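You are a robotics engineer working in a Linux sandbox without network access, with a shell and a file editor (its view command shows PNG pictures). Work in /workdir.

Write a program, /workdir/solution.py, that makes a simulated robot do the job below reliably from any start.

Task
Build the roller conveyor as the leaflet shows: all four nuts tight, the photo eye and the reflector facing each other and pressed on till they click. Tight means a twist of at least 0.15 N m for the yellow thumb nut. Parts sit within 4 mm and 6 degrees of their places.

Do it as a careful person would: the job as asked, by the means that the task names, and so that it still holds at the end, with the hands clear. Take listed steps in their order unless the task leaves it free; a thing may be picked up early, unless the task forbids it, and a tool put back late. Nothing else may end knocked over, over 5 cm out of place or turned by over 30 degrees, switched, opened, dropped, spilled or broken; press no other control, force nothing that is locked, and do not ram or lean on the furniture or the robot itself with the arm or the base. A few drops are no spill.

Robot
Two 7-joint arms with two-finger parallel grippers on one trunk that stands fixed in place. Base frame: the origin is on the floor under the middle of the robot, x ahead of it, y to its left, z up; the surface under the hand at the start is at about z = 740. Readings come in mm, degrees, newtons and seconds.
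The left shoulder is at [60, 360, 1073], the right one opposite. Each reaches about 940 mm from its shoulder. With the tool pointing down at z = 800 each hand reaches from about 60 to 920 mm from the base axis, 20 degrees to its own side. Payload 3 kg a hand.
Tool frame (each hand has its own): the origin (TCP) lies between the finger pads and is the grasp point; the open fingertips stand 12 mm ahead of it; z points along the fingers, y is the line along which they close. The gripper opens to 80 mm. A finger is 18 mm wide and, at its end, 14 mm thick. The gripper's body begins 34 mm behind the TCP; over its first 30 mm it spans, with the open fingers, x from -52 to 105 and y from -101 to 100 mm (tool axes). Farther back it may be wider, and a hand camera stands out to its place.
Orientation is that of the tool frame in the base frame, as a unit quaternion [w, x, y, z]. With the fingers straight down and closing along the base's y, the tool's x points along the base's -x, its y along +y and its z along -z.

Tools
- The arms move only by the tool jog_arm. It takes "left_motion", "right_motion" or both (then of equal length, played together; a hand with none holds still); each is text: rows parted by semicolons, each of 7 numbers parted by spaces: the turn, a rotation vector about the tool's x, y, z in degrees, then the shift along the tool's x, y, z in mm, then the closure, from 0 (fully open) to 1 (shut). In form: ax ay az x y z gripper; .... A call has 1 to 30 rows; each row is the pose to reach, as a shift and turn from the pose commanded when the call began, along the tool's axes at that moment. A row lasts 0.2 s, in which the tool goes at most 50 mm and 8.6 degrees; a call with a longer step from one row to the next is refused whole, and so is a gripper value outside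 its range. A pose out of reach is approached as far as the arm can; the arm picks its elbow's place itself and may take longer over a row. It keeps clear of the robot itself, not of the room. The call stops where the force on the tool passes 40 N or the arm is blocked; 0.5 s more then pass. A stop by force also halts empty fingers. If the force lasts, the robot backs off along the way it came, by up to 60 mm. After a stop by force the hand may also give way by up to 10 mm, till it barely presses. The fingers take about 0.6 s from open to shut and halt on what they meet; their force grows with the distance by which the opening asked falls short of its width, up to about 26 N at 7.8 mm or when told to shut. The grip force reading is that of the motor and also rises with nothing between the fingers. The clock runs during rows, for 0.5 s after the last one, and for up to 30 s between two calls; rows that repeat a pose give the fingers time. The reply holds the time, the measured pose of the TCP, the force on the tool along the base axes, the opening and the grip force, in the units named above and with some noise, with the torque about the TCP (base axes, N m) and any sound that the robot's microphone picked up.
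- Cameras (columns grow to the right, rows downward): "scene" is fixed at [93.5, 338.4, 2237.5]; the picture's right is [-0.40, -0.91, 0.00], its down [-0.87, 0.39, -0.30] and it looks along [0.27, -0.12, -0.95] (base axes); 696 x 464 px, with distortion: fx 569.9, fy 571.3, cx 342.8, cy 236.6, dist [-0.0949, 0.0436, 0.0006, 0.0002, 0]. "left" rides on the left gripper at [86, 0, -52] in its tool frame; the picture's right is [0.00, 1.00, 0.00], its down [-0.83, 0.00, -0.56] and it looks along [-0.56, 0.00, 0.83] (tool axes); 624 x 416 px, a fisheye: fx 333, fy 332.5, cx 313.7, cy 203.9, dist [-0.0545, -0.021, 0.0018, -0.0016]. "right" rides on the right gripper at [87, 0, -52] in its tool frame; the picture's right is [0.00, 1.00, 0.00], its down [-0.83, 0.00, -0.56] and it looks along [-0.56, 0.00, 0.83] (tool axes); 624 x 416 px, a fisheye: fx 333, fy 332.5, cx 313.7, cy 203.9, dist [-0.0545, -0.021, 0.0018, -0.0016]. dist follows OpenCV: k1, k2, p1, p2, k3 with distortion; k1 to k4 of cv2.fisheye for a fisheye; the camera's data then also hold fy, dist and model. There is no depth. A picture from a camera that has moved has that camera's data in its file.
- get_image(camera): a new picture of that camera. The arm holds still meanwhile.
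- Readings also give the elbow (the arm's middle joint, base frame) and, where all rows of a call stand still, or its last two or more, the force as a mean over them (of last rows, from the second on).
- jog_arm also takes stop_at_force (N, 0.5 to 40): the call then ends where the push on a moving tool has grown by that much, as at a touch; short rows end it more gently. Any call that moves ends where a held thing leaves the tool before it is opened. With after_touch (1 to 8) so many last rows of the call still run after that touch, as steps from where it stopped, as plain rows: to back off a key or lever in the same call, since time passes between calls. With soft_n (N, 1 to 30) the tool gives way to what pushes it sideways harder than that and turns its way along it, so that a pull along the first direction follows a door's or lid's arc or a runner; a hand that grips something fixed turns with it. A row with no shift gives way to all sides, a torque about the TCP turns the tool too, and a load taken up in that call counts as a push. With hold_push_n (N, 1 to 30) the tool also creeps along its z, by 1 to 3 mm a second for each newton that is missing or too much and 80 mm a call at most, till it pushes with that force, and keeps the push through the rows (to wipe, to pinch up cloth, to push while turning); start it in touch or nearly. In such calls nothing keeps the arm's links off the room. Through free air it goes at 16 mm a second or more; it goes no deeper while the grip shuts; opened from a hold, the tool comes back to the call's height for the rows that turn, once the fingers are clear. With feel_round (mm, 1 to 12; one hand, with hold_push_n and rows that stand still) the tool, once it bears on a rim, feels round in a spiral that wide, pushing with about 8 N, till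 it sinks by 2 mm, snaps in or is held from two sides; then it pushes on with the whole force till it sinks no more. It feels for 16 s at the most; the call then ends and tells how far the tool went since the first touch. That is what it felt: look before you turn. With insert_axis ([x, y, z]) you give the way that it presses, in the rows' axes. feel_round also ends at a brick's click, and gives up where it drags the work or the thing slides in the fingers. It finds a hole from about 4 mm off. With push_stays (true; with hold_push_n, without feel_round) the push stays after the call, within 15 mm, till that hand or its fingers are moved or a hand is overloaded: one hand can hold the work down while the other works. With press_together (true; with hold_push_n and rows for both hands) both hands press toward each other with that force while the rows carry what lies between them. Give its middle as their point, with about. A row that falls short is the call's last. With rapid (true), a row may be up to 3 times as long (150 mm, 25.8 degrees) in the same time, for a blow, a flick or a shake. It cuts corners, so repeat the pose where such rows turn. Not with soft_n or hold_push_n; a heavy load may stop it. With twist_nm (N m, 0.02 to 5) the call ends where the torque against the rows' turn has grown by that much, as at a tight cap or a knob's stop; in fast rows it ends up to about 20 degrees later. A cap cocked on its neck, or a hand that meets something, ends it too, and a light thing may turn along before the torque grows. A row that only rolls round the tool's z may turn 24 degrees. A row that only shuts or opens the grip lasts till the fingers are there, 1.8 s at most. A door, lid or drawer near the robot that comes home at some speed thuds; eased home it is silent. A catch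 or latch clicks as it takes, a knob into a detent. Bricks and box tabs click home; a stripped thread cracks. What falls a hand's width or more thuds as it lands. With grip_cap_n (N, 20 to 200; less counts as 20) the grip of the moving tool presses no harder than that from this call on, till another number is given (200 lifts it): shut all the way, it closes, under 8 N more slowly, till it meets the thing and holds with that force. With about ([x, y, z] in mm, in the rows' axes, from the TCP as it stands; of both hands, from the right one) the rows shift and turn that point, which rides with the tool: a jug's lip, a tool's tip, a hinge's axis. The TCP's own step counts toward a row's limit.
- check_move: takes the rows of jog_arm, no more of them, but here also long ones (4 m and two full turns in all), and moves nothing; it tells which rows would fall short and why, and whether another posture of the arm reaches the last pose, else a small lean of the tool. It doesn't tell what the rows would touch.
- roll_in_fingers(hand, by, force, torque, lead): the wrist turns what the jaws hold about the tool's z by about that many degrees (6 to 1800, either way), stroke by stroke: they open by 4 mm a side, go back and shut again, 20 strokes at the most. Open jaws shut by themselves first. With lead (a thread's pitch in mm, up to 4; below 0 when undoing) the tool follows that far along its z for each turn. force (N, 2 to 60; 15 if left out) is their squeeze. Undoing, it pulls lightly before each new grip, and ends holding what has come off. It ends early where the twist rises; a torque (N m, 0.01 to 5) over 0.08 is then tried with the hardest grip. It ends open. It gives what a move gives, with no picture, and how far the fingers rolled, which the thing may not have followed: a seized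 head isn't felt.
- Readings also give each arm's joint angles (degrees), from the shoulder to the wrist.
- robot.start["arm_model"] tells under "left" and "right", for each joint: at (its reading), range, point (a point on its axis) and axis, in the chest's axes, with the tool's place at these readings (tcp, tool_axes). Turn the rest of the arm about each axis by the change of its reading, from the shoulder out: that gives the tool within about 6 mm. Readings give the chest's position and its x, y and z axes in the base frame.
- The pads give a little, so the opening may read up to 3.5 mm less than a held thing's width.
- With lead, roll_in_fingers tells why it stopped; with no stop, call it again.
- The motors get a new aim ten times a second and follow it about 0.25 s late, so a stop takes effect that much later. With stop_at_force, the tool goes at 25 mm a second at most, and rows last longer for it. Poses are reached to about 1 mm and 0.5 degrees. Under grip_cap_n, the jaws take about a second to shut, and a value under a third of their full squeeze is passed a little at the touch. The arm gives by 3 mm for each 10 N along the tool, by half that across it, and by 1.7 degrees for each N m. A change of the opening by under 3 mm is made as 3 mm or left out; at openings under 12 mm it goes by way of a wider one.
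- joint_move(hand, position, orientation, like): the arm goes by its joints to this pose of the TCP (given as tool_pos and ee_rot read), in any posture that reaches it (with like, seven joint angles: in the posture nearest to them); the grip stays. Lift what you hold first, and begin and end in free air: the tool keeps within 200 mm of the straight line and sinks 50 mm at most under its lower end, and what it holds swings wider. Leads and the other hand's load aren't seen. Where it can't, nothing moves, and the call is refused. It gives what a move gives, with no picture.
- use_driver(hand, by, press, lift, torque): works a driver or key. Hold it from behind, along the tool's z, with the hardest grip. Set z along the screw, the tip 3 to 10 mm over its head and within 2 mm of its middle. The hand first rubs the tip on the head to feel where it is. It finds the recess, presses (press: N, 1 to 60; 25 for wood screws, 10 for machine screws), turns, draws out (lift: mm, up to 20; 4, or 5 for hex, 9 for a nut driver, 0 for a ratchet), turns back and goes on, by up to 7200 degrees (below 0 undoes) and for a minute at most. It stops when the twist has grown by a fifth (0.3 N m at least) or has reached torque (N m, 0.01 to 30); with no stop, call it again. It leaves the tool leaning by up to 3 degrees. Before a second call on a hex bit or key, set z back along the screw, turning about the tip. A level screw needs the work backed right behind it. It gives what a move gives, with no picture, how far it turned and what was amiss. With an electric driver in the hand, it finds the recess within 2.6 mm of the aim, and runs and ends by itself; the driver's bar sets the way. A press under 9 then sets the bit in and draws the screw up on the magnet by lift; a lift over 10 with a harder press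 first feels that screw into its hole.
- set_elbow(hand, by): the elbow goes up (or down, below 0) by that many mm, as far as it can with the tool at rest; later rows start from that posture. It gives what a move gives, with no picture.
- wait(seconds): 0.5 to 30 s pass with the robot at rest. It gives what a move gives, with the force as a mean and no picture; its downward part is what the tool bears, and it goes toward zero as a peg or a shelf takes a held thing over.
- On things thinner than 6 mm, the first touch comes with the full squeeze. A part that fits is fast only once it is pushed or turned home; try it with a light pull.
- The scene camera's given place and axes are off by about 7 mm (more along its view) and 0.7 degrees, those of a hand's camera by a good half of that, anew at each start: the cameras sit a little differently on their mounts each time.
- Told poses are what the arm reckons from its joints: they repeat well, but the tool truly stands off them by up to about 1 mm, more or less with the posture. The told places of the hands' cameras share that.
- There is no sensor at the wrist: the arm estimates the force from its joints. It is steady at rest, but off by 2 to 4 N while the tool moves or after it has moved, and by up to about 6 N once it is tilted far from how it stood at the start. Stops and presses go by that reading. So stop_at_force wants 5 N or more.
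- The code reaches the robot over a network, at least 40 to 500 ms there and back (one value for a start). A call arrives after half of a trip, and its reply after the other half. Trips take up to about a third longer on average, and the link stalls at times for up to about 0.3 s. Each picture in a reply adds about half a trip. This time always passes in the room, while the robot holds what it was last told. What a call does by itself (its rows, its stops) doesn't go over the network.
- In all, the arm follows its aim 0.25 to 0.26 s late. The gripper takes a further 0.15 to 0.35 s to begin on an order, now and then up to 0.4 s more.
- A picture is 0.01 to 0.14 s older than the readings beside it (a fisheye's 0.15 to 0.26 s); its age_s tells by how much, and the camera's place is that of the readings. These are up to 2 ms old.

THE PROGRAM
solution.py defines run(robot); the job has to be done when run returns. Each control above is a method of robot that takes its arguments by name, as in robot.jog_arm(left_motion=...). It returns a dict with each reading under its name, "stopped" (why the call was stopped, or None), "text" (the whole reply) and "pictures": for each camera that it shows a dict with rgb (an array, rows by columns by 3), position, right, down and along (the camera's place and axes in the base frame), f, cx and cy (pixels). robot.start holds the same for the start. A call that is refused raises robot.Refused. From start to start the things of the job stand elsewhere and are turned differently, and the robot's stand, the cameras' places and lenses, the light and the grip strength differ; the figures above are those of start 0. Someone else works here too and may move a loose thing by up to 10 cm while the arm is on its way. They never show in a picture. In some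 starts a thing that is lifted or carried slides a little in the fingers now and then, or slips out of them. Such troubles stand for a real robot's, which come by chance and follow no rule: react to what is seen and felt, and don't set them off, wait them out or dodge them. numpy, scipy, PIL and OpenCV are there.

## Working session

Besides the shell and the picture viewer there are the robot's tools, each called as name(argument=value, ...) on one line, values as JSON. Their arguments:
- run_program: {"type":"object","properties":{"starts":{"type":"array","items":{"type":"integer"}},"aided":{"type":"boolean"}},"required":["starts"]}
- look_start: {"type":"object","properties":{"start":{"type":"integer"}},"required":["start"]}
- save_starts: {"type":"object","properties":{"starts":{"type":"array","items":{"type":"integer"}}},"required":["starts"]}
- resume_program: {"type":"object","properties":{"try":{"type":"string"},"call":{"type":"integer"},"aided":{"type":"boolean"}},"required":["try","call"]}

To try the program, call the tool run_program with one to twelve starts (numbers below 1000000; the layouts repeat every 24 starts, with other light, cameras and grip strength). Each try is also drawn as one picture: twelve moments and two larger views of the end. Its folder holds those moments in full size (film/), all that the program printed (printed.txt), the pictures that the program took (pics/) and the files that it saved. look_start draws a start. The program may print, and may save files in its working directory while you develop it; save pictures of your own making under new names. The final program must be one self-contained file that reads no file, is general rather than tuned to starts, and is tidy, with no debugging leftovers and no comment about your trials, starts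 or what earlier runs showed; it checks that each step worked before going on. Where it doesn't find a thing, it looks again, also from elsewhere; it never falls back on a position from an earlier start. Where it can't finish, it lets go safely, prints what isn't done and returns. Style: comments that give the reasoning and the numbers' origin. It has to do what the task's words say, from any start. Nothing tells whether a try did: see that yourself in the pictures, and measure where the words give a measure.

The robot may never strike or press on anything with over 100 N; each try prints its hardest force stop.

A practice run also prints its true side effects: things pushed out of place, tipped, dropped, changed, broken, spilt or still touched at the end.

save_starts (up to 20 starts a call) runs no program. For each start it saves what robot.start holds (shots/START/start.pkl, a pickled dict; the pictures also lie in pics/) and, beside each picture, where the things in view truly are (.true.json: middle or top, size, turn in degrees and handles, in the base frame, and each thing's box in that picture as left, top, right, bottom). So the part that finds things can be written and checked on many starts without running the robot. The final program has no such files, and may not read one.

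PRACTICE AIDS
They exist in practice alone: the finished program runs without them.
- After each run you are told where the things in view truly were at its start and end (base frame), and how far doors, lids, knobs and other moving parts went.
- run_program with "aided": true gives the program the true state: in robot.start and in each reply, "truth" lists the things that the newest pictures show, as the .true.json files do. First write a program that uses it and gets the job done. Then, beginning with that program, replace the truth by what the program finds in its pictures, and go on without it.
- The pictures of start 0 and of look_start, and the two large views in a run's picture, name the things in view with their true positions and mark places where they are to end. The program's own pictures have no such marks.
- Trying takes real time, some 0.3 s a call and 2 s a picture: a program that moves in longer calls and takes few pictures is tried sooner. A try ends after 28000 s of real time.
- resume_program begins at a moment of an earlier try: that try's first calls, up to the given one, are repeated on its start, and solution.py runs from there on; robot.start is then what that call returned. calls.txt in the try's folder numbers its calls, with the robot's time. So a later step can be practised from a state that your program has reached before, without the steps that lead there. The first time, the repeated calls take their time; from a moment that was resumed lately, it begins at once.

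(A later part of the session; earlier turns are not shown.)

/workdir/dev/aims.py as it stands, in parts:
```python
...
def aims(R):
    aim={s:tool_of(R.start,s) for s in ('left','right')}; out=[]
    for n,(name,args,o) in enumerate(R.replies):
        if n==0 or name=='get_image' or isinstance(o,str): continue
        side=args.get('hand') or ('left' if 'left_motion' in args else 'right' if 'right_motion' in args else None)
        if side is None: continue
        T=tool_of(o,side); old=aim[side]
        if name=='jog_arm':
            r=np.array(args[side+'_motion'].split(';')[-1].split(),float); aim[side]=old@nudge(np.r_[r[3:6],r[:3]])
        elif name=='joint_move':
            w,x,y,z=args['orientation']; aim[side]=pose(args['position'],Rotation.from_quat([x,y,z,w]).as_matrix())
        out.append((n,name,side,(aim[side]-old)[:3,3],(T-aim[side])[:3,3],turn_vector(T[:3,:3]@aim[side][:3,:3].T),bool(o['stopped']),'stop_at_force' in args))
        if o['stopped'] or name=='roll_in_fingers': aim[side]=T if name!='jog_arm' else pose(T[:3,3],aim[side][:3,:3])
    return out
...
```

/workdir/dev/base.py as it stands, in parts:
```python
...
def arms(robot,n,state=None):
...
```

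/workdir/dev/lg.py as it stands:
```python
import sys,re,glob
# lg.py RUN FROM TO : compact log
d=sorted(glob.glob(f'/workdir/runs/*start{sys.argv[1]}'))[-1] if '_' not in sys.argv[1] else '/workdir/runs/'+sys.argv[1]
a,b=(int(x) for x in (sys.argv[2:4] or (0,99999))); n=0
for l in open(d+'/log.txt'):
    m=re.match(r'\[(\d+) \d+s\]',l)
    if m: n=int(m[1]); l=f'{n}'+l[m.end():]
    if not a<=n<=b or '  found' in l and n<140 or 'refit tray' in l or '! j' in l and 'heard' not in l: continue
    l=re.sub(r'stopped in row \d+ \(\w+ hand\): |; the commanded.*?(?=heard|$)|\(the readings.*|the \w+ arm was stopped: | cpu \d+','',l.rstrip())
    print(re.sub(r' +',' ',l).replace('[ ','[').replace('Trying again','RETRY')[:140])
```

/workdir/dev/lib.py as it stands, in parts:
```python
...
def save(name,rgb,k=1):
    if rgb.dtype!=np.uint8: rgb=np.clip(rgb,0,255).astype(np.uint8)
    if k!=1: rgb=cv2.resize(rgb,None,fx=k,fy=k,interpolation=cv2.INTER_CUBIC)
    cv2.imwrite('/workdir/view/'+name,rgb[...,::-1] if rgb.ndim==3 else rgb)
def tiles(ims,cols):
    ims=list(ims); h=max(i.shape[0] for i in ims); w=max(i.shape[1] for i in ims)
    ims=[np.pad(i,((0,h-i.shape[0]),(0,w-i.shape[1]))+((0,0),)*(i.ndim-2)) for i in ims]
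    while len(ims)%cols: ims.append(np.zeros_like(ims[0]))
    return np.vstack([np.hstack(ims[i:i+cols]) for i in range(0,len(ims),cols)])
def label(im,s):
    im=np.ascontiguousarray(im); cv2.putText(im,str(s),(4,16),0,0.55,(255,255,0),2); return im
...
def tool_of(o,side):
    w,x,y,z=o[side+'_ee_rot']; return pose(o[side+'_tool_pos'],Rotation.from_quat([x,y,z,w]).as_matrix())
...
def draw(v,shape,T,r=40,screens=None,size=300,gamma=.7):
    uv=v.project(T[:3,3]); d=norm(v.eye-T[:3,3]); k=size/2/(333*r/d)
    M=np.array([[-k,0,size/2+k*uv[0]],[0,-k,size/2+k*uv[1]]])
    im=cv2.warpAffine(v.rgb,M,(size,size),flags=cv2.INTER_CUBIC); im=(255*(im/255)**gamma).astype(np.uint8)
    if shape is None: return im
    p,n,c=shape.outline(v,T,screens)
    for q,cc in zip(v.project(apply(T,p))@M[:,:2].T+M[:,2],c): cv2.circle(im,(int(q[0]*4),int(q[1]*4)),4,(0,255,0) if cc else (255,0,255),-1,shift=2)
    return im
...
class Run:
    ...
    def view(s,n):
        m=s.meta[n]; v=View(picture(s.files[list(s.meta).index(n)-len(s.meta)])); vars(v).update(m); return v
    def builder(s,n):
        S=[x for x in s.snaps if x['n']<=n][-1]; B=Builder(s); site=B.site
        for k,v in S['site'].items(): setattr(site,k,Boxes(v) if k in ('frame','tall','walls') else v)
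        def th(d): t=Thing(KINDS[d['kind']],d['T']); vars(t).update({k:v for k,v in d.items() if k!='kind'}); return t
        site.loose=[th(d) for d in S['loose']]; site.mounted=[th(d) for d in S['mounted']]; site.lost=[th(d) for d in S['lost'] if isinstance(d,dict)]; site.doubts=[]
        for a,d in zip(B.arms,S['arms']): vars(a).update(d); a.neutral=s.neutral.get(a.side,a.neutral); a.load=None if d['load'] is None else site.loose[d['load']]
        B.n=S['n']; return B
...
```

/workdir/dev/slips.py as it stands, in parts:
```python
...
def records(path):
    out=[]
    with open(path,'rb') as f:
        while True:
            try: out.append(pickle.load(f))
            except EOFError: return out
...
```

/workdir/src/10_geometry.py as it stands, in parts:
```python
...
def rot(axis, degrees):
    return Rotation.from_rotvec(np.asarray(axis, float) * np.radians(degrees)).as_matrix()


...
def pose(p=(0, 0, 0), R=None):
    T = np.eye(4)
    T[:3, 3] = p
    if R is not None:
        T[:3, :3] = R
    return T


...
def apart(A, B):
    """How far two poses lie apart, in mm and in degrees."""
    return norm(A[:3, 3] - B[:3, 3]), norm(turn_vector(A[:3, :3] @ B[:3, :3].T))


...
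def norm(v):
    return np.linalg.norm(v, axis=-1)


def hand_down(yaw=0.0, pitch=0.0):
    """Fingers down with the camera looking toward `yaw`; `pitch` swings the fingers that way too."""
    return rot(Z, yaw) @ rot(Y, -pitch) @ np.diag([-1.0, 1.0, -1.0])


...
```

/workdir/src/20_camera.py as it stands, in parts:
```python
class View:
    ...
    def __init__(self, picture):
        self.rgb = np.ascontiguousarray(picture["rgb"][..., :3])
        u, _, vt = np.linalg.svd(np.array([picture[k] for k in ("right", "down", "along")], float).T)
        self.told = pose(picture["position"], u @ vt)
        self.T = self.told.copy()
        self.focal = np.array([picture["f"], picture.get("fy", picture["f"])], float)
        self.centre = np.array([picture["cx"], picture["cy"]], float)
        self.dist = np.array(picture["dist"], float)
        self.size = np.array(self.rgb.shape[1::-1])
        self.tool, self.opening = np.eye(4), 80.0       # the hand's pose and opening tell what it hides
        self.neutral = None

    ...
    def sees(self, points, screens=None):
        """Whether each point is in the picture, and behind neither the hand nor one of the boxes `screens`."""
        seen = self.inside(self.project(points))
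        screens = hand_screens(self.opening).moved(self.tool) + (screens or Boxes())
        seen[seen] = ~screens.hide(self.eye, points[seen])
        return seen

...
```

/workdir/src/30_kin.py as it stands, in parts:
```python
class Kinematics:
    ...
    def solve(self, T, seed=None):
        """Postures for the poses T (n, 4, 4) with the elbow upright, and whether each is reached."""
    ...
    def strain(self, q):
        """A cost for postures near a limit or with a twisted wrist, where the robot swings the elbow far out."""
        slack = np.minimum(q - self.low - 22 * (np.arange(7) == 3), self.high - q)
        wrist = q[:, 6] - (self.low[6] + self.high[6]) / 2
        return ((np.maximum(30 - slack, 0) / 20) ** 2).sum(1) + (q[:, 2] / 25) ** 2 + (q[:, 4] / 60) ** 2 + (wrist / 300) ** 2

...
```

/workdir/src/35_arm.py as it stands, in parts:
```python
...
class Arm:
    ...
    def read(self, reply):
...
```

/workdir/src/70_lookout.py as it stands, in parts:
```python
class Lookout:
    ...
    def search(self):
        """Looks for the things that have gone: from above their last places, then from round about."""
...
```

```bash
cd /workdir && cat > dev/q.py <<'E'
exec(open('/workdir/dev/lib.py').read())
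R=Run(55)
B=R.builder(735); arm=B.arms[0]; print(arm.kin.low,arm.kin.high, arm.kin.shoulder)
for n in range(735,772):
    name,a,o=R.replies[n]
    if 'left_tool_pos' in o:
        t=o['text']; m=re.search(r'[^\n]*(out of reach|as far as)[^\n]*',t)
        print(n,name,o['left_tool_pos'],o['left_joint angles'],m and m[0][:200], o['stopped'])
T=tool_of(R.replies[745][2],'left')
E
OMP_NUM_THREADS=1 python dev/q.py
```

```text
[-164.  -99. -164.    6. -164.  -33. -209.] [164.  99. 164. 174. 164. 179. 119.] [  59.87  360.19 1073.  ]
736 joint_move [380.2, 419.7, 1100.3] [-9.2, -35.0, -0.4, 145.9, -1.8, 79.0, -8.8] None None
737 joint_move [380.2, 419.8, 1100.2] [-9.2, -35.0, -0.4, 145.9, -1.8, 79.0, -8.8] None None
738 joint_move [263.7, 239.7, 1060.1] [-8.2, -73.5, 32.6, 166.3, 31.3, 85.0, 9.0] None None
739 jog_arm [265.4, 239.4, 951.5] [-26.1, -98.7, 67.6, 173.8, 68.5, 101.2, -10.4] left hand out of reach, approached as far as the arm can: row 5 (row 5: joint 2, 4 at its end (1 is at the shoulder); short by 28.0 mm and 0.0 degrees) None
740 jog_arm [265.5, 239.0, 951.3] [-26.1, -98.7, 67.7, 173.8, 68.6, 101.2, -10.3] None None
741 wait [265.5, 239.0, 951.3] [-26.1, -98.7, 67.7, 173.8, 68.6, 101.2, -10.3] None None
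743 jog_arm [267.3, 237.7, 943.3] [-26.6, -98.6, 70.0, 173.7, 70.7, 101.4, -10.7] left hand out of reach, approached as far as the arm can: row 1 (row 1: joint 2, 4 at its end (1 is at the shoulder); short by 10.0 mm and 0.0 degrees) None
744 wait [267.3, 237.8, 943.4] [-26.6, -98.6, 70.0, 173.7, 70.7, 101.4, -10.6] None None
746 jog_arm [268.4, 237.6, 936.7] [-26.5, -98.8, 71.9, 173.9, 72.5, 101.3, -10.7] left hand out of reach, approached as far as the arm can: row 2 (row 2: joint 2, 4 at its end (1 is at the shoulder); short by 8.0 mm and 0.0 degrees) None
747 jog_arm [270.4, 236.0, 927.8] [-26.7, -98.6, 74.5, 173.6, 74.5, 101.1, -10.6] left hand out of reach, approached as far as the arm can: row 2 (row 2: joint 2, 4 at its end (1 is at the shoulder); short by 10.0 mm and 0.0 degrees) None
748 jog_arm [271.6, 235.9, 920.0] [-26.6, -98.8, 76.8, 173.8, 76.7, 101.0, -10.6] left hand out of reach, approached as far as the arm can: row 2 (row 2: joint 2, 4 at its end (1 is at the shoulder); short by 10.0 mm and 0.0 degrees) None
749 jog_arm [271.6, 235.3, 916.3] [-26.2, -98.5, 77.7, 173.9, 77.6, 100.6, -10.3] left hand out of reach, approached as far as the arm can: row 1 (row 1: joint 2, 4 at its end (1 is at the shoulder); short by 5.0 mm and 0.0 degrees) None
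750 jog_arm [272.6, 234.5, 910.4] [-26.7, -98.7, 79.4, 173.7, 79.1, 101.0, -10.6] left hand out of reach, approached as far as the arm can: row 2 (row 2: joint 2, 4 at its end (1 is at the shoulder); short by 8.0 mm and 0.0 degrees) None
751 jog_arm [272.8, 234.6, 908.8] [-26.6, -98.5, 79.8, 173.7, 79.5, 100.8, -10.6] left hand out of reach, approached as far as the arm can: row 1 (row 1: joint 2, 4 at its end (1 is at the shoulder); short by 3.0 mm and 0.0 degrees) None
752 jog_arm [273.8, 234.5, 906.8] [-26.7, -98.3, 80.3, 173.7, 80.0, 100.6, -10.6] None None
753 jog_arm [273.8, 234.6, 906.8] [-26.7, -98.3, 80.3, 173.7, 80.0, 100.6, -10.6] left hand out of reach, approached as far as the arm can: row 1 (row 1: joint 2, 4 at its end (1 is at the shoulder); short by 3.0 mm and 0.0 degrees) None
754 jog_arm [281.4, 230.5, 1023.5] [-28.4, -83.5, 51.5, 164.7, 49.9, 94.4, -6.5] None None
755 jog_arm [283.4, 229.7, 1066.2] [-31.0, -82.1, 45.6, 159.5, 44.2, 97.9, -6.6] None None
756 jog_arm [283.5, 229.7, 1066.1] [-31.0, -82.1, 45.6, 159.5, 44.2, 97.9, -6.6] None None
757 jog_arm [283.5, 229.7, 1066.1] [-31.0, -82.1, 45.6, 159.5, 44.2, 97.9, -6.6] None None
758 jog_arm [290.2, 226.2, 1169.0] [-36.7, -75.6, 36.1, 144.4, 34.9, 105.9, -6.3] None None
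759 joint_move [324.6, 243.9, 1104.1] [-2.0, -44.0, 17.1, 149.4, 16.9, 85.8, -2.5] None None
760 joint_move [314.9, 208.8, 927.0] [31.0, -13.3, -0.4, 154.5, 0.0, 65.9, 0.4] None None
761 jog_arm [314.8, 209.0, 927.2] [30.9, -13.3, -0.4, 154.6, 0.1, 65.9, 0.4] None None
762 wait [314.8, 209.0, 927.2] [30.9, -13.3, -0.4, 154.6, 0.1, 65.9, 0.4] None None
764 joint_move [314.8, 209.0, 927.2] [30.9, -13.3, -0.4, 154.6, 0.1, 65.9, 0.4] None None
765 wait [314.8, 209.0, 927.2] [30.9, -13.3, -0.3, 154.6, 0.1, 65.9, 0.4] None None
767 joint_move [379.9, 420.2, 1100.0] [-9.3, -35.0, -0.4, 145.9, -1.8, 79.0, -8.9] None None
768 joint_move [379.9, 420.3, 1100.0] [-9.3, -35.0, -0.3, 145.9, -1.9, 79.1, -8.9] None None
769 joint_move [379.8, 420.2, 1100.0] [-9.3, -34.9, -0.4, 145.9, -1.9, 79.1, -8.9] None None
770 wait [380.0, 420.0, 1100.0] [-9.3, -34.9, -0.3, 145.9, -1.9, 79.1, -8.9] None NoneTraceback (most recent call last):
  File "/workdir/dev/q.py", line 9, in <module>
    T=tool_of(R.replies[745][2],'left')
  File "<string>", line 27, in tool_of
KeyError: 'left_ee_rot'
```

```bash
cd /workdir && cat > dev/q.py <<'E'
exec(open('/workdir/dev/lib.py').read())
R=Run(55)
B=R.builder(735); arm=B.arms[0]; k=arm.kin
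for pitch in (0,-30,30):
  for side in (0,30):
    print('pitch',pitch,'side',side)
    for r in (220,235,250,265,280,295,310):
        Rm=hand_down(-30,pitch)@rot(X,side)
        T=np.array([pose(k.shoulder+rot(Z,-30)@X*r+Z*dz+207*Rm[:,2],Rm) for dz in (-110,-60,0,60,120,180)])
        q,ok=k.solve(T); print(r,ok*1,q[:,3].round(),q[:,2].round(),k.strain(q).round(1))
E
OMP_NUM_THREADS=1 python dev/q.py
```

```text
pitch 0 side 0
220 [1 1 0 0 0 0] [163. 163. 166. 166. 166. 166.] [ -6. -59.  89.  72.  58.  45.] [ 5.1 13.5 17.9 12.6  9.1  6.8]
235 [1 1 0 0 0 1] [162. 160. 166. 166. 166. 166.] [ -4. -59.  86.  73.  59.  45.] [ 4.5 13.2 16.7 12.9  9.5  5.8]
250 [1 1 0 0 0 1] [162. 158. 166. 166. 166. 166.] [ -2. -58.  90.  74.  58.  39.] [ 3.9 13.  18.3 13.2  9.3  4. ]
265 [1 1 0 0 0 0] [162. 158. 166. 166. 166. 166.] [ -0. -69.  87.  73.  63.  21.] [ 3.4 13.9 17.  12.9 10.5  2. ]
280 [1 0 0 0 1 1] [162. 166. 166. 166. 166. 165.] [ 3. 78. 90. 76. 60. -0.] [ 2.8 13.4 18.2 13.9  8.1  1.1]
295 [1 1 0 1 1 1] [166. 166. 166. 166. 166. 163.] [13. 77. 90. 77. 50.  0.] [ 2.2 12.4 17.1 13.5  5.8  0.9]
310 [1 1 0 1 0 1] [166. 166. 166. 166. 166. 161.] [ 7. 68. 82. 67. 14.  0.] [ 1.6  9.6 13.4  9.4  1.6  0.8]
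pitch 0 side 30
220 [1 0 0 0 0 1] [166. 166. 166. 166. 166. 166.] [75. 93. 78. 64. 47. 34.] [13.4 18.4 13.  11.1  7.8  4.5]
235 [1 0 0 0 0 1] [166. 166. 166. 166. 166. 166.] [ 76. -66.  79.  65.  49.  28.] [13.  10.3 13.2 11.5  8.2  3.3]
250 [0 0 0 0 0 1] [166. 166. 166. 166. 166. 166.] [ 38. -41.  82.  63.  54.  18.] [ 6.1  5.9 15.7 11.2  9.3  2.3]
265 [1 0 0 0 1 1] [165. 166. 166. 166. 166. 166.] [ 0.  6. 82. 67. 53.  0.] [ 3.6  3.  15.1 12.2  7.7  1.5]
280 [1 0 0 0 1 1] [163. 166. 166. 166. 166. 164.] [ 0. 35. 81. 69. 41. -2.] [ 3.3  4.8 14.2 12.7  5.   1.3]
295 [1 0 0 1 1 1] [161. 166. 166. 166. 166. 162.] [ 0. 11. 77. 62. 19. -1.] [ 2.9  3.  13.   9.1  2.5  1.1]
310 [1 1 1 1 1 1] [159. 164. 166. 166. 165. 160.] [ 1. -0. 51. 35. -1. -1.] [2.7 2.5 6.7 4.1 1.5 0.9]
pitch -30 side 0
220 [0 0 0 0 0 1] [166. 166. 166. 166. 166. 165.] [66. 11. 86. 70. 52. -0.] [12.   1.4 15.6 11.2  7.5  1.1]
235 [0 0 0 0 0 1] [166. 166. 166. 166. 166. 163.] [67. 10. 86. 71. 56. -0.] [12.3  1.4 15.6 11.4  8.3  0.9]
250 [0 0 0 0 1 1] [166. 166. 166. 166. 166. 161.] [68. 10. 86. 68. 53. -0.] [12.5  1.4 15.6 10.8  6.3  0.8]
265 [0 0 0 0 0 1] [166. 166. 166. 166. 166. 160.] [68.  9. 85. 72. 31. -0.] [12.7  1.4 15.6 11.7  2.9  0.6]
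280 [0 0 0 1 1 1] [166. 166. 166. 166. 165. 158.] [76.  8. 87. 69. -0. -0.] [11.4  1.3 16.2  9.7  1.2  0.5]
295 [0 0 0 0 1 1] [166. 166. 166. 166. 163. 156.] [21.  6. 82. 51. -0. -0.] [ 2.   1.3 12.9  5.6  1.   0.4]
310 [0 0 0 0 1 1] [166. 166. 166. 166. 161. 154.] [ 2.  3. 46.  1. -0. -0.] [1.2 1.2 4.7 1.2 0.8 0.3]
pitch -30 side 30
220 [0 0 0 0 1 1] [166. 166. 166. 166. 166. 166.] [-78.  93.  77.  62.  45.  -1.] [13.  18.6 13.6  9.8  5.9  1.4]
235 [0 0 0 0 1 1] [166. 166. 166. 166. 166. 164.] [-79.  94.  77.  60.  41.  -1.] [13.3 19.1 13.7  9.5  4.7  1.3]
250 [0 0 0 0 1 1] [166. 166. 166. 166. 166. 162.] [-77.  90.  77.  64.  33.  -1.] [14.5 17.6 13.8 10.3  3.5  1.1]
265 [0 0 0 1 1 1] [166. 166. 166. 166. 166. 161.] [-79.  92.  76.  60.  18.  -1.] [13.6 18.4 13.5  8.3  2.1  1. ]
280 [1 0 1 1 1 1] [166. 166. 166. 166. 165. 159.] [-81.  91.  76.  52.  -1.  -1.] [13.7 18.3 12.8  6.3  1.4  0.8]
295 [0 1 1 1 1 1] [166. 166. 166. 166. 163. 157.] [-69.  83.  68.  33.  -1.  -1.] [ 9.8 13.7  9.6  3.5  1.2  0.7]
310 [1 0 1 1 1 1] [165. 166. 166. 166. 161. 155.] [ 0. 64. 46. -1. -1. -1.] [1.8 8.7 5.3 1.5 1.  0.6]
pitch 30 side 0
220 [0 0 1 1 0 0] [166. 166. 160. 165. 166. 166.] [ 45.  84.  21. -14.  62.  52.] [ 6.5 15.5 10.2  6.  11.1  9.2]
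235 [0 0 1 1 0 0] [166. 166. 157. 162. 166. 166.] [-33.  79.  23. -16.  67.  54.] [ 4.9 13.9 10.2  5.8 12.5  9.5]
250 [0 0 0 1 0 1] [166. 166. 166. 159. 166. 166.] [  8.  73. -71. -18.  66.  52.] [ 3.  12.2 12.6  5.7 12.2  7.3]
265 [0 0 0 1 0 1] [166. 166. 166. 157. 166. 166.] [  0.  65. -86. -26.  67.  42.] [ 2.9 10.3 16.2  5.9 11.5  4.9]
280 [0 0 0 1 1 1] [166. 166. 166. 166. 166. 166.] [-12.  56. -80.  59.  58.  29.] [ 3.2  8.2 14.4  8.7  8.3  3. ]
295 [0 0 1 1 1 1] [164. 166. 166. 166. 166. 166.] [ -8.   0. -85.  31.  42.   0.] [ 2.9  2.9 15.2  4.1  4.9  1.2]
310 [0 0 1 1 1 1] [162. 166. 166. 166. 166. 164.] [-11.   0.  91.  19.  26.   0.] [ 2.7  2.9 16.   2.5  2.7  1. ]
pitch 30 side 30
220 [1 1 1 1 0 0] [165. 166. 166. 165. 166. 166.] [ -0. -60. -50. -49.  57.  43.] [ 6.3 11.9  9.8  9.8 10.   7.9]
235 [1 1 1 1 0 0] [163. 166. 166. 163. 166. 166.] [ -0. -20. -47. -53.  53.  45.] [ 6.   6.3  8.7 10.   7.8  8.3]
250 [1 1 1 0 0 1] [161. 164. 166. 166. 166. 166.] [ -0.   0. -38. -36.  58.  33.] [5.6 5.3 6.9 6.  9.1 4.4]
265 [1 1 1 0 0 1] [158. 162. 166. 166. 166. 166.] [-0.  0.  0. 37. 52. 13.] [5.3 5.  4.3 5.7 7.7 2.4]
280 [1 1 1 0 1 1] [156. 159. 163. 166. 166. 166.] [-0.  0.  0. 31. 31. -3.] [5.1 4.7 4.  5.  4.4 1.7]
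295 [1 1 1 1 1 1] [154. 157. 161. 165. 166. 163.] [-0.  0. -0. -1. -3. -3.] [4.8 4.4 3.7 2.9 2.2 1.5]
310 [1 1 1 1 1 1] [151. 155. 158. 162. 163. 161.] [-0. -0. -0. -1. -3. -3.] [4.6 4.2 3.5 2.7 2.  1.3]
```

```bash
cd /workdir && python dev/lg.py 64 | cut -c1-150 | tail -60 | head -45; python dev/slips.py 2>&1 | head -5; cat dev/slips.py
```

```text
 builder.build()
 ~~~~~~~~~~~~~^^
 File "solution.py", line 1988, in build
 self.fill(*task)
 ~~~~~~~~~^^^^^^^
 File "solution.py", line 2120, in fill
 try: _fill(self, *a)
 ~~~~~^^^^^^^^^^
 File "solution.py", line 1967, in fill
 self.lookout.take_stock(planner.dice.uniform(-60, 60, 2))
 ~~~~~~~~~~~~~~~~~~~~~~~^^^^^^^^^^^^^^^^^^^^^^^^^^^^^^^^^^
 File "solution.py", line 1641, in take_stock
 views += self.look_at(point)
 ~~~~~~~~~~~~^^^^^^^
 File "solution.py", line 1556, in look_at
 return [arm.look()]
 ~~~~~~~~^^
 File "solution.py", line 2068, in g
 r = f(*a, **k)
 File "solution.py", line 544, in look
 self.read(self.robot.wait(seconds=0.5)) # a picture is up to 0.26 s old, and has to show the hand at rest
 ~~~~~~~~~~~~~~~^^^^^^^^^^^^^
 File "solution.py", line 2051, in call
 if s.n > BUDGET: raise RuntimeError('call budget spent')
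 ^^^^^^^^^^^^^^^^^^^^^^^^^^^^^^^^^^^^^^^
RuntimeError: call budget spent

During handling of the above exception, another exception occurred:

Traceback (most recent call last):
 File "solution.py", line 2146, in run
 _run(TAP)
 ~~~~^^^^^
 File "solution.py", line 2028, in run
 builder.stand_down()
 ~~~~~~~~~~~~~~~~~~^^
 File "solution.py", line 2004, in stand_down
 persist(lambda: self.pilot.park(*self.arms))
 ~~~~~~~^^^^^^^^^^^^^^^^^^^^^^^^^^^^^^^^^^^^^
 File "solution.py", line 2011, in persist
 return step()
 File "solution.py", line 2004, in <lambda>
 persist(lambda: self.pilot.park(*self.arms))
 ~~~~~~~~~~~~~~~^^^^^^^^^^^^
 File "solution.py", line 1474, in park
import pickle,glob,sys,re
def records(path):
    out=[]
    with open(path,'rb') as f:
        while True:
            try: out.append(pickle.load(f))
            except EOFError: return out
for d in sorted(sum((glob.glob(f'/workdir/runs/{p}_*') for p in sys.argv[1:]),[])):
    try: R=records(d+'/replies.pkl'); L=open(d+'/log.txt').read().split('\n')
    except Exception: continue
    for n,(name,a,o) in enumerate(R):
        if isinstance(o,dict) and o.get('stopped') and re.search('left the|leaves|slipped|no longer|lost',o['stopped']):
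            side='left' if 'left hand' in o['stopped'] else 'right'
            num=lambda l: int(re.match(r'\[(\d+)',l)[1]) if l.startswith('[') else -1
            pick=[l for l in L if 'PICK' in l and num(l)<=n][-1]; found=[l for l in L if ('found' in l or 'PICK' in l) and num(l)>n][:1]
            print(d[-11:],n,name,[round(v) for v in o[side+'_tool_pos']],re.sub(r'\[.*?\] PICK | lean.*','',pick),'=>',re.sub(r' +',' ',found[0]) if found else None)
```

```bash
cd /workdir && cat > dev/q.py <<'E'
exec(open('/workdir/dev/lib.py').read())
for d in sorted(glob.glob('/workdir/runs/02[3-9]_*')+glob.glob('/workdir/runs/03*')):
    try: R=records(d+'/replies.pkl')
    except Exception: continue
    out=[]
    for n,(name,a,o) in enumerate(R):
        if isinstance(o,dict):
            m=re.search(r'(\w+) hand out of reach.*short by ([\d.]+) mm and ([\d.]+)',o['text'])
            if m: out.append((n,m[1][0],[round(v) for v in o[m[1]+'_tool_pos']],float(m[2]),float(m[3])))
        elif isinstance(o,str): out.append((n,name,o[:80]))
    if out: print(d[-11:],len(out),out[:5])
E
OMP_NUM_THREADS=1 python dev/q.py; python dev/slips.py 02 023 024 025 026 027 028 029 030 031 022 021 020 019 018
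```

```text
025_start38 1 [(4948, 'r', [285, -291, 960], 10.0, 0.0)]
031_start55 191 [(558, 'l', [267, 238, 950], 29.0, 0.0), (562, 'l', [268, 237, 942], 10.0, 0.0), (565, 'l', [269, 237, 935], 8.0, 0.0), (566, 'l', [271, 235, 926], 10.0, 0.0), (567, 'l', [272, 235, 918], 10.0, 0.0)]
/021_start0 164 jog_arm [594, 392, 900] left blue roller (595,392,758) -> (565,-61,802) => [168 268s] found blue roller (593,393,759) 0 up [ 0. -0. 1.] 0.80
025_start37 659 jog_arm [719, -92, 868] right thumb nut (431,222,748) -> (717,-91,834) => [682 1496s] PICK left thumb nut (554,468,748) -> (717,-91,834) lean 0 cost 0.4 cpu 74
025_start38 2875 jog_arm [667, -44, 880] left thumb nut (466,293,748) -> (666,-43,834) => [2900 3879s] PICK left thumb nut (392,340,748) -> (666,-43,834) lean 0 cost 8.0 cpu 157
025_start38 3044 jog_arm [435, 130, 771] left thumb nut (392,340,748) -> (666,-43,834) => [3054 4083s] PICK right thumb nut (436,128,748) -> (666,-43,834) lean 0 cost 8.7 cpu 172
025_start38 3217 jog_arm [749, -201, 861] right thumb nut (748,-202,748) -> (666,-43,834) => [3224 4317s] found thumb nut (751,-194,748) -0 up [0. 0. 1.] 0.99
025_start38 5306 joint_move [553, 233, 884] left thumb nut (526,309,748) -> (563,185,834) => [5313 7150s] found thumb nut (547,255,748) -0 up [0. 0. 1.] 0.98
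025_start39 585 jog_arm [718, -92, 872] right thumb nut (457,192,748) -> (717,-92,834) => [609 1215s] PICK left thumb nut (472,263,748) -> (717,-92,834) lean 0 cost 0.5 cpu 74
025_start40 397 jog_arm [425, -6, 859] left guide rail (425,-46,748) -> (666,-28,818) => [404 621s] found guide rail (427,-31,748) 88 up [0. 0. 1.] 0.99
025_start40 861 jog_arm [562, 86, 872] left thumb nut (818,295,748) -> (563,86,834) => [876 1731s] found thumb nut (340,-111,748) -0 up [0. 0. 1.] 0.57
025_start41 257 jog_arm [709, 225, 854] left grey roller (684,213,751) -> (615,79,802) => [265 418s] found grey roller (697,210,751) 20 up [0. 0. 1.] 0.90
025_start42 737 jog_arm [662, 86, 873] left thumb nut (609,189,748) -> (662,86,834) => [744 1507s] found thumb nut (435,-79,748) 0 up [0. 0. 1.] 0.62
025_start42 2519 jog_arm [662, -143, 875] left thumb nut (488,195,748) -> (663,-142,834) => [2542 4049s] found thumb nut (372,-261,748) 0 up [0. 0. 1.] 0.63
025_start44 469 jog_arm [618, 86, 873] right thumb nut (364,194,748) -> (617,85,834) => [492 660s] PICK left thumb nut (627,432,748) -> (617,85,834) lean 0 cost 0.0 cpu 59
025_start44 2340 jog_arm [616, -143, 875] left thumb nut (385,-45,748) -> (617,-143,834) => [2364 3185s] PICK left thumb nut (386,45,748) -> (617,-143,834) lean 0 cost 7.0 cpu 171
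025_start46 514 jog_arm [668, 137, 869] left thumb nut (528,255,748) -> (667,136,834) => [537 904s] PICK right thumb nut (394,165,748) -> (667,136,834) lean 0 cost 0.0 cpu 82
025_start46 3160 jog_arm [667, -92, 873] right thumb nut (421,-56,748) -> (667,-92,834) => [3178 5162s] found reflector (392,-353,752) 51 up [-1. 0. 0.] 0.64
025_start46 5926 jog_arm [563, 136, 873] right thumb nut (451,215,748) -> (563,136,834) => [5933 9670s] found thumb nut (770,157,748) 0 up [0. 0. 1.] 0.62
025_start47 122 jog_arm [668, -414, 860] right blue roller (669,-415,751) -> (565,14,802) => [130 240s] found blue roller (702,-454,751) 41 up [0. 0. 1.] 0.75
025_start47 964 jog_arm [618, 183, 874] left thumb nut (450,439,748) -> (617,185,834) => [974 1794s] found tray (614,355,744) 57 up [0. 0. 1.] 0.71
025_start48 449 jog_arm [619, 185, 878] right thumb nut (373,177,748) -> (617,186,834) => [472 761s] PICK left thumb nut (470,256,748) -> (617,186,834) lean 0 cost 0.2 cpu 78
025_start48 1038 jog_arm [386, 129, 803] right thumb nut (385,146,748) -> (617,186,834) => [1046 1618s] found thumb nut (384,130,748) -0 up [0. 0. 1.] 0.96
025_start48 2317 joint_move [708, -179, 901] right thumb nut (386,116,748) -> (617,186,834) => [2324 3591s] found thumb nut (709,-173,748) -0 up [0. 0. 1.] 0.98
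031_start51 761 jog_arm [462, 21, 849] right guide rail (460,22,822) -> (305,126,748) => None
031_start53 353 jog_arm [630, 196, 900] left grey roller (602,194,751) -> (515,117,802) => [363 501s] found grey roller (706,215,751) 21 up [0. 0. 1.] 0.81 
031_start56 176 jog_arm [670, -243, 862] right grey roller (668,-243,751) -> (564,53,802) => [186 311s] found grey roller (666,-241,751) 97 up [0. 0. 1.] 0.85 
031_start56 198 jog_arm [468, 381, 776] left grey roller (468,381,751) -> (564,53,802) => [209 347s] found grey roller (469,383,751) 52 up [-0. 0. 1.] 0.81 
031_start56 221 jog_arm [407, 494, 779] left grey roller (408,493,751) -> (564,53,802) => [232 378s] found grey roller (409,499,751) 156 up [-0. -0. 1.] 0.78 
031_start56 570 joint_move [680, 257, 879] left thumb nut (580,574,748) -> (616,-42,834) => [623 1165s] PICK left thumb nut (391,296,748) -> (616,-42,834) lean 0 cost 1.0 cpu 83
031_start64 353 jog_arm [425, -6, 854] left guide rail (424,-45,748) -> (667,-27,818) => [364 549s] found guide rail (425,-44,748) 90 up [0. 0. 1.] 0.97 
031_start64 838 joint_move [474, 1, 906] right photo eye (382,-245,752) -> (530,-85,837) => None
031_start71 749 jog_arm [512, 111, 854] left guide rail (510,72,823) -> (355,55,748) => [760 2002s] found guide rail (755,76,747) 84 up [0. 1. 0.] 0.77 
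```

```bash
cd /workdir && cat > dev/q.py <<'E'
exec(open('/workdir/dev/lib.py').read())
R=Run(64)
prev=None
for n in list(range(820,842))+list(range(140,230)):
    name,a,o=R.replies[n]
    if not isinstance(o,dict) or 'left_tool_pos' not in o: continue
    if name=='joint_move' or n>800:
        s=a.get('hand') or ('left' if 'left_motion' in a else 'right')
        dq=np.abs(np.subtract(o[s+'_joint angles'],prev[s+'_joint angles'])) if prev else np.zeros(7)
        print(n,name,s,o[s+'_tool_pos'],'d %.0f ang %.0f'%apart(tool_of(o,s),tool_of(prev or o,s)),'dq',dq.round(),'dt %.2f'%(o['t']-(prev or o)['t']),(o['stopped'] or '')[:100], a.get('position') if o['stopped'] else '')
    prev=o
print(R.replies[838][2]['text'][-600:])
B=R.builder(830); T,h=B.site.bench; print(T[:3,3],h)
E
OMP_NUM_THREADS=1 python dev/q.py | cut -c1-220
```

```text
820 joint_move right [884.8, -527.9, 941.7] d 0 ang 0 dq [0. 0. 0. 0. 0. 0. 0.] dt 0.00  
821 wait right [884.9, -527.9, 941.9] d 0 ang 0 dq [0. 0. 0. 0. 0. 0. 0.] dt 1.20  
823 joint_move right [695.1, -289.0, 887.7] d 310 ang 30 dq [21. 24.  1. 44.  1.  8. 49.] dt 11.90  
824 joint_move right [387.4, -236.7, 869.1] d 313 ang 32 dq [16. 23.  4. 43.  0.  9. 50.] dt 2.10  
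825 jog_arm right [387.8, -237.2, 869.0] d 1 ang 0 dq [0. 0. 0. 0. 0. 0. 0.] dt 1.60  
826 wait right [387.8, -237.2, 869.0] d 0 ang 0 dq [0. 0. 0. 0. 0. 0. 0.] dt 1.20  
828 jog_arm right [388.3, -237.0, 799.1] d 70 ang 1 dq [ 2. 11.  3.  2.  1.  8.  4.] dt 1.90  
829 wait right [388.2, -237.0, 798.6] d 1 ang 0 dq [0. 0. 0. 0. 0. 0. 0.] dt 1.30  
831 jog_arm right [388.3, -236.9, 784.0] d 15 ang 0 dq [0. 2. 0. 1. 0. 2. 1.] dt 1.50  
832 jog_arm right [388.1, -236.9, 758.6] d 25 ang 0 dq [0. 4. 0. 1. 1. 3. 1.] dt 2.10  
833 jog_arm right [388.0, -236.9, 758.7] d 0 ang 0 dq [0. 0. 0. 0. 0. 0. 0.] dt 1.80  
834 jog_arm right [387.8, -236.8, 778.7] d 20 ang 0 dq [0. 3. 0. 1. 1. 2. 1.] dt 1.30  
835 jog_arm right [388.3, -237.4, 860.5] d 82 ang 0 dq [ 0. 13.  1.  2.  2. 10.  4.] dt 1.40  
836 jog_arm right [424.7, -143.9, 861.0] d 100 ang 0 dq [ 4. 11.  3. 17.  4.  8.  2.] dt 1.50  
837 joint_move right [402.0, -18.6, 868.7] d 128 ang 61 dq [ 2.  5.  0.  6. 52. 22. 56.] dt 2.30  
838 joint_move right [474.0, 1.1, 905.8] d 83 ang 41 dq [ 0.  5.  0.  5. 44. 21. 50.] dt 2.20 stopped (right hand): the held thing left the tool; the commanded pose is now the measured one [482.0385481225127, -4.78860682
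839 joint_move right [416.6, -62.0, 919.0] d 86 ang 34 dq [ 2.  8.  5.  4. 45. 16. 50.] dt 2.20  
840 joint_move right [408.0, -199.9, 942.0] d 140 ang 47 dq [ 2.  8.  1.  4. 45. 15. 49.] dt 2.10  
841 jog_arm right [408.1, -199.9, 942.0] d 0 ang 0 dq [0. 0. 0. 0. 0. 0. 0.] dt 1.90  
150 joint_move right [550.7, -85.2, 870.2] d 278 ang 87 dq [ 21.   5.   6.   1.   8.  29. 104.] dt 3.40  
175 joint_move right [481.4, -264.3, 867.0] d 167 ang 116 dq [  5.  25.   1.  42.   5.  29. 113.] dt 9.60  
187 joint_move right [614.0, -47.5, 870.1] d 255 ang 64 dq [17. 25.  0. 43.  0. 17. 81.] dt 2.80  
198 joint_move right [603.2, -295.1, 871.0] d 248 ang 56 dq [23. 13.  0. 20.  0.  8. 79.] dt 3.70  
199 joint_move right [488.9, -480.3, 866.7] d 218 ang 56 dq [22. 12.  0. 20.  1.  7. 79.] dt 2.70  
211 joint_move right [587.0, -326.8, 868.3] d 183 ang 56 dq [19.  9.  0. 16.  0.  6. 76.] dt 2.70  
212 joint_move right [614.8, -123.3, 870.5] d 205 ang 56 dq [22. 10.  2. 16.  1.  7. 75.] dt 2.70  
224 joint_move right [533.1, -271.1, 1023.7] d 230 ang 5 dq [ 8. 31.  4. 15.  1. 20. 12.] dt 2.60  
225 joint_move right [379.4, -371.2, 1101.3] d 199 ang 5 dq [17. 31.  4. 15.  0. 20. 13.] dt 1.80  
226 joint_move left [575.6, 431.2, 1035.8] d 206 ang 59 dq [ 3. 35.  1. 23.  1. 17. 58.] dt 2.30  
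227 joint_move left [726.3, 425.2, 864.3] d 228 ang 59 dq [ 0. 35.  2. 23.  1. 17. 57.] dt 2.40  
int angles: [-9.8, -35.0, 0.2, 146.1, -1.8, 78.8, -9.2]
left_elbow: [-52.1, 340.0, 1379.0]
right_tool_pos: [474.0, 1.1, 905.8]
right_ee_rot: [-0.231, 0.664, -0.656, -0.273]
right_ft_force: [-0.1, -0.2, 1.5]
right_moment: [0.05, -0.12, -0.03]
right_width: 0.0
right_grasp_force: 17.6
right_joint angles: [32.4, 12.5, 3.6, 133.2, 75.9, 35.5, -120.2]
right_elbow: [183.0, -276.1, 1364.0]
chest position: [0.1, -0.5, 1073.0]
chest axes: [[1.0, -0.0001, -0.0001], [0.0001, 1.0, 0.0004], [0.0001, -0.0004, 1.0]]
stopped (right hand): the held thing left the tool; the commanded pose is now the measured one
[686.59 -40.45 740.  ] [346. 598.   0.]
```

```bash
cd /workdir && ls runs/031_start64 runs/031_start64/film; sed -n 836,842p runs/031_start64/calls.txt | cut -c1-250; python dev/lg.py 64 815 900; cat > dev/q.py <<'E'
exec(open('/workdir/dev/lib.py').read())
R=Run(64)
for n in range(836,846):
    o=R.replies[n][2]; print(n,o.get('t'),[l for l in o['text'].split('\n') if l.startswith('heard')], o.get('right_width'))
E
python dev/q.py
```

```text
runs/031_start64:
calls.txt
film
film.png
log.txt
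pics
printed.txt
replies.pkl
snaps.pkl
solution.py
views.pkl

runs/031_start64/film:
00_0s.png
01_48s.png
02_129s.png
03_212s.png
04_330s.png
05_510s.png
06_862s.png
07_1132s.png
08_1459s.png
09_1873s.png
10_2559s.png
11_2962s.png
836 1907.4 s jog_arm
837 1909.7 s joint_move
838 1911.9 s joint_move
839 1914.1 s joint_move
840 1916.2 s joint_move
841 1918.1 s jog_arm
842 1919.4 s wait
822 found photo eye (382,-245,752) -25 up [-0. -1. 0.] 0.75
822 missing {}
822 PICK right photo eye (382,-245,752) -> (530,-85,837) lean 45 cost 4.1
RETRY: stopped (right hand): the held thing left the tool
839 ! joint_move heard: thud
849 missing {'photo eye': 1}
852 missing {'photo eye': 1}
855 missing {'photo eye': 1}
858 missing {'photo eye': 1}
861 missing {'photo eye': 1}
836 1907.4 [] 28.2
837 1909.7 [] 28.2
838 1911.9 [] 0.0
839 1914.1 ['heard: thud'] 0.0
840 1916.2 [] 0.0
841 1918.1 [] 80.1
842 1919.4 [] 80.1
843 None [] None
844 1922.6 [] 80.1
845 1923.8 [] 80.1
```

```bash
cd /workdir && python dev/lg.py 71 735 900 | cut -c1-130; cat > dev/q.py <<'E'
exec(open('/workdir/dev/lib.py').read())
ims=[]
for r,n0,p in (('025_start38',3217,(751,-194)),('025_start38',5306,(547,255)),('025_start40',861,(340,-111)),('025_start42',737,(435,-79)),('025_start42',2519,(372,-261)),('025_start46',5926,(770,157)),('025_start48',1038,(384,130)),('025_start48',2317,(709,-173))):
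    R=Run(r); P=np.r_[p,748.]
    vs=[R.view(n) for n in R.meta if n0<n<n0+45]
    vs=[v for v in vs if v.sees(P[None])[0]]
    vs=sorted(vs,key=lambda v:norm(v.eye-P))[:2]
    ims+=[label(draw(v,None,pose(P),30,size=220),f'{r[-2:]} {v.n}') for v in vs]
save('nuts.png',tiles(ims,6))
E
OMP_NUM_THREADS=1 python dev/q.py
```

```text
735 seat grey roller [0.1 3.8 0.8] [-0. -0. -0.2] 0.74
735 seat grey roller [0.1 3.8 0.8] [-0. -0. -0.2] 0.74
735 seat blue roller [1. -1. -1.1] [0. 0.1 -0. ] 0.89
735 seat blue roller [0.7 0.3 -0.6] [0. 0.2 -0.1] 0.91
735 PICK left guide rail (510,72,823) -> (355,55,748) lean 2 cost 0.3
741 refit guide rail (510,72,823) [2.4 0.2 -0.1] 0.1
741 refit grey roller (565,57,803) [-0.4 -2.1 0.1] 0.1
744 refit guide rail (513,72,823) [0.2 0.1 -4.1] 1.0
747 put down at (355,55,748)
RETRY: the force on the tool passed its limit at 40 N 
748 put down at (385,55,748)
RETRY: the held thing left the tool
754 refit grey roller (565,55,803) [0.1 -2.2 0.1] 0.1
760 found guide rail (755,76,747) 84 up [0. 1. 0.] 0.77
760 missing {}
760 GIVEN UP no grey roller can be reached
Not finished: no grey roller can be reached. Not mounted: 1 x grey roller, 1 x guide rail
761 end
```

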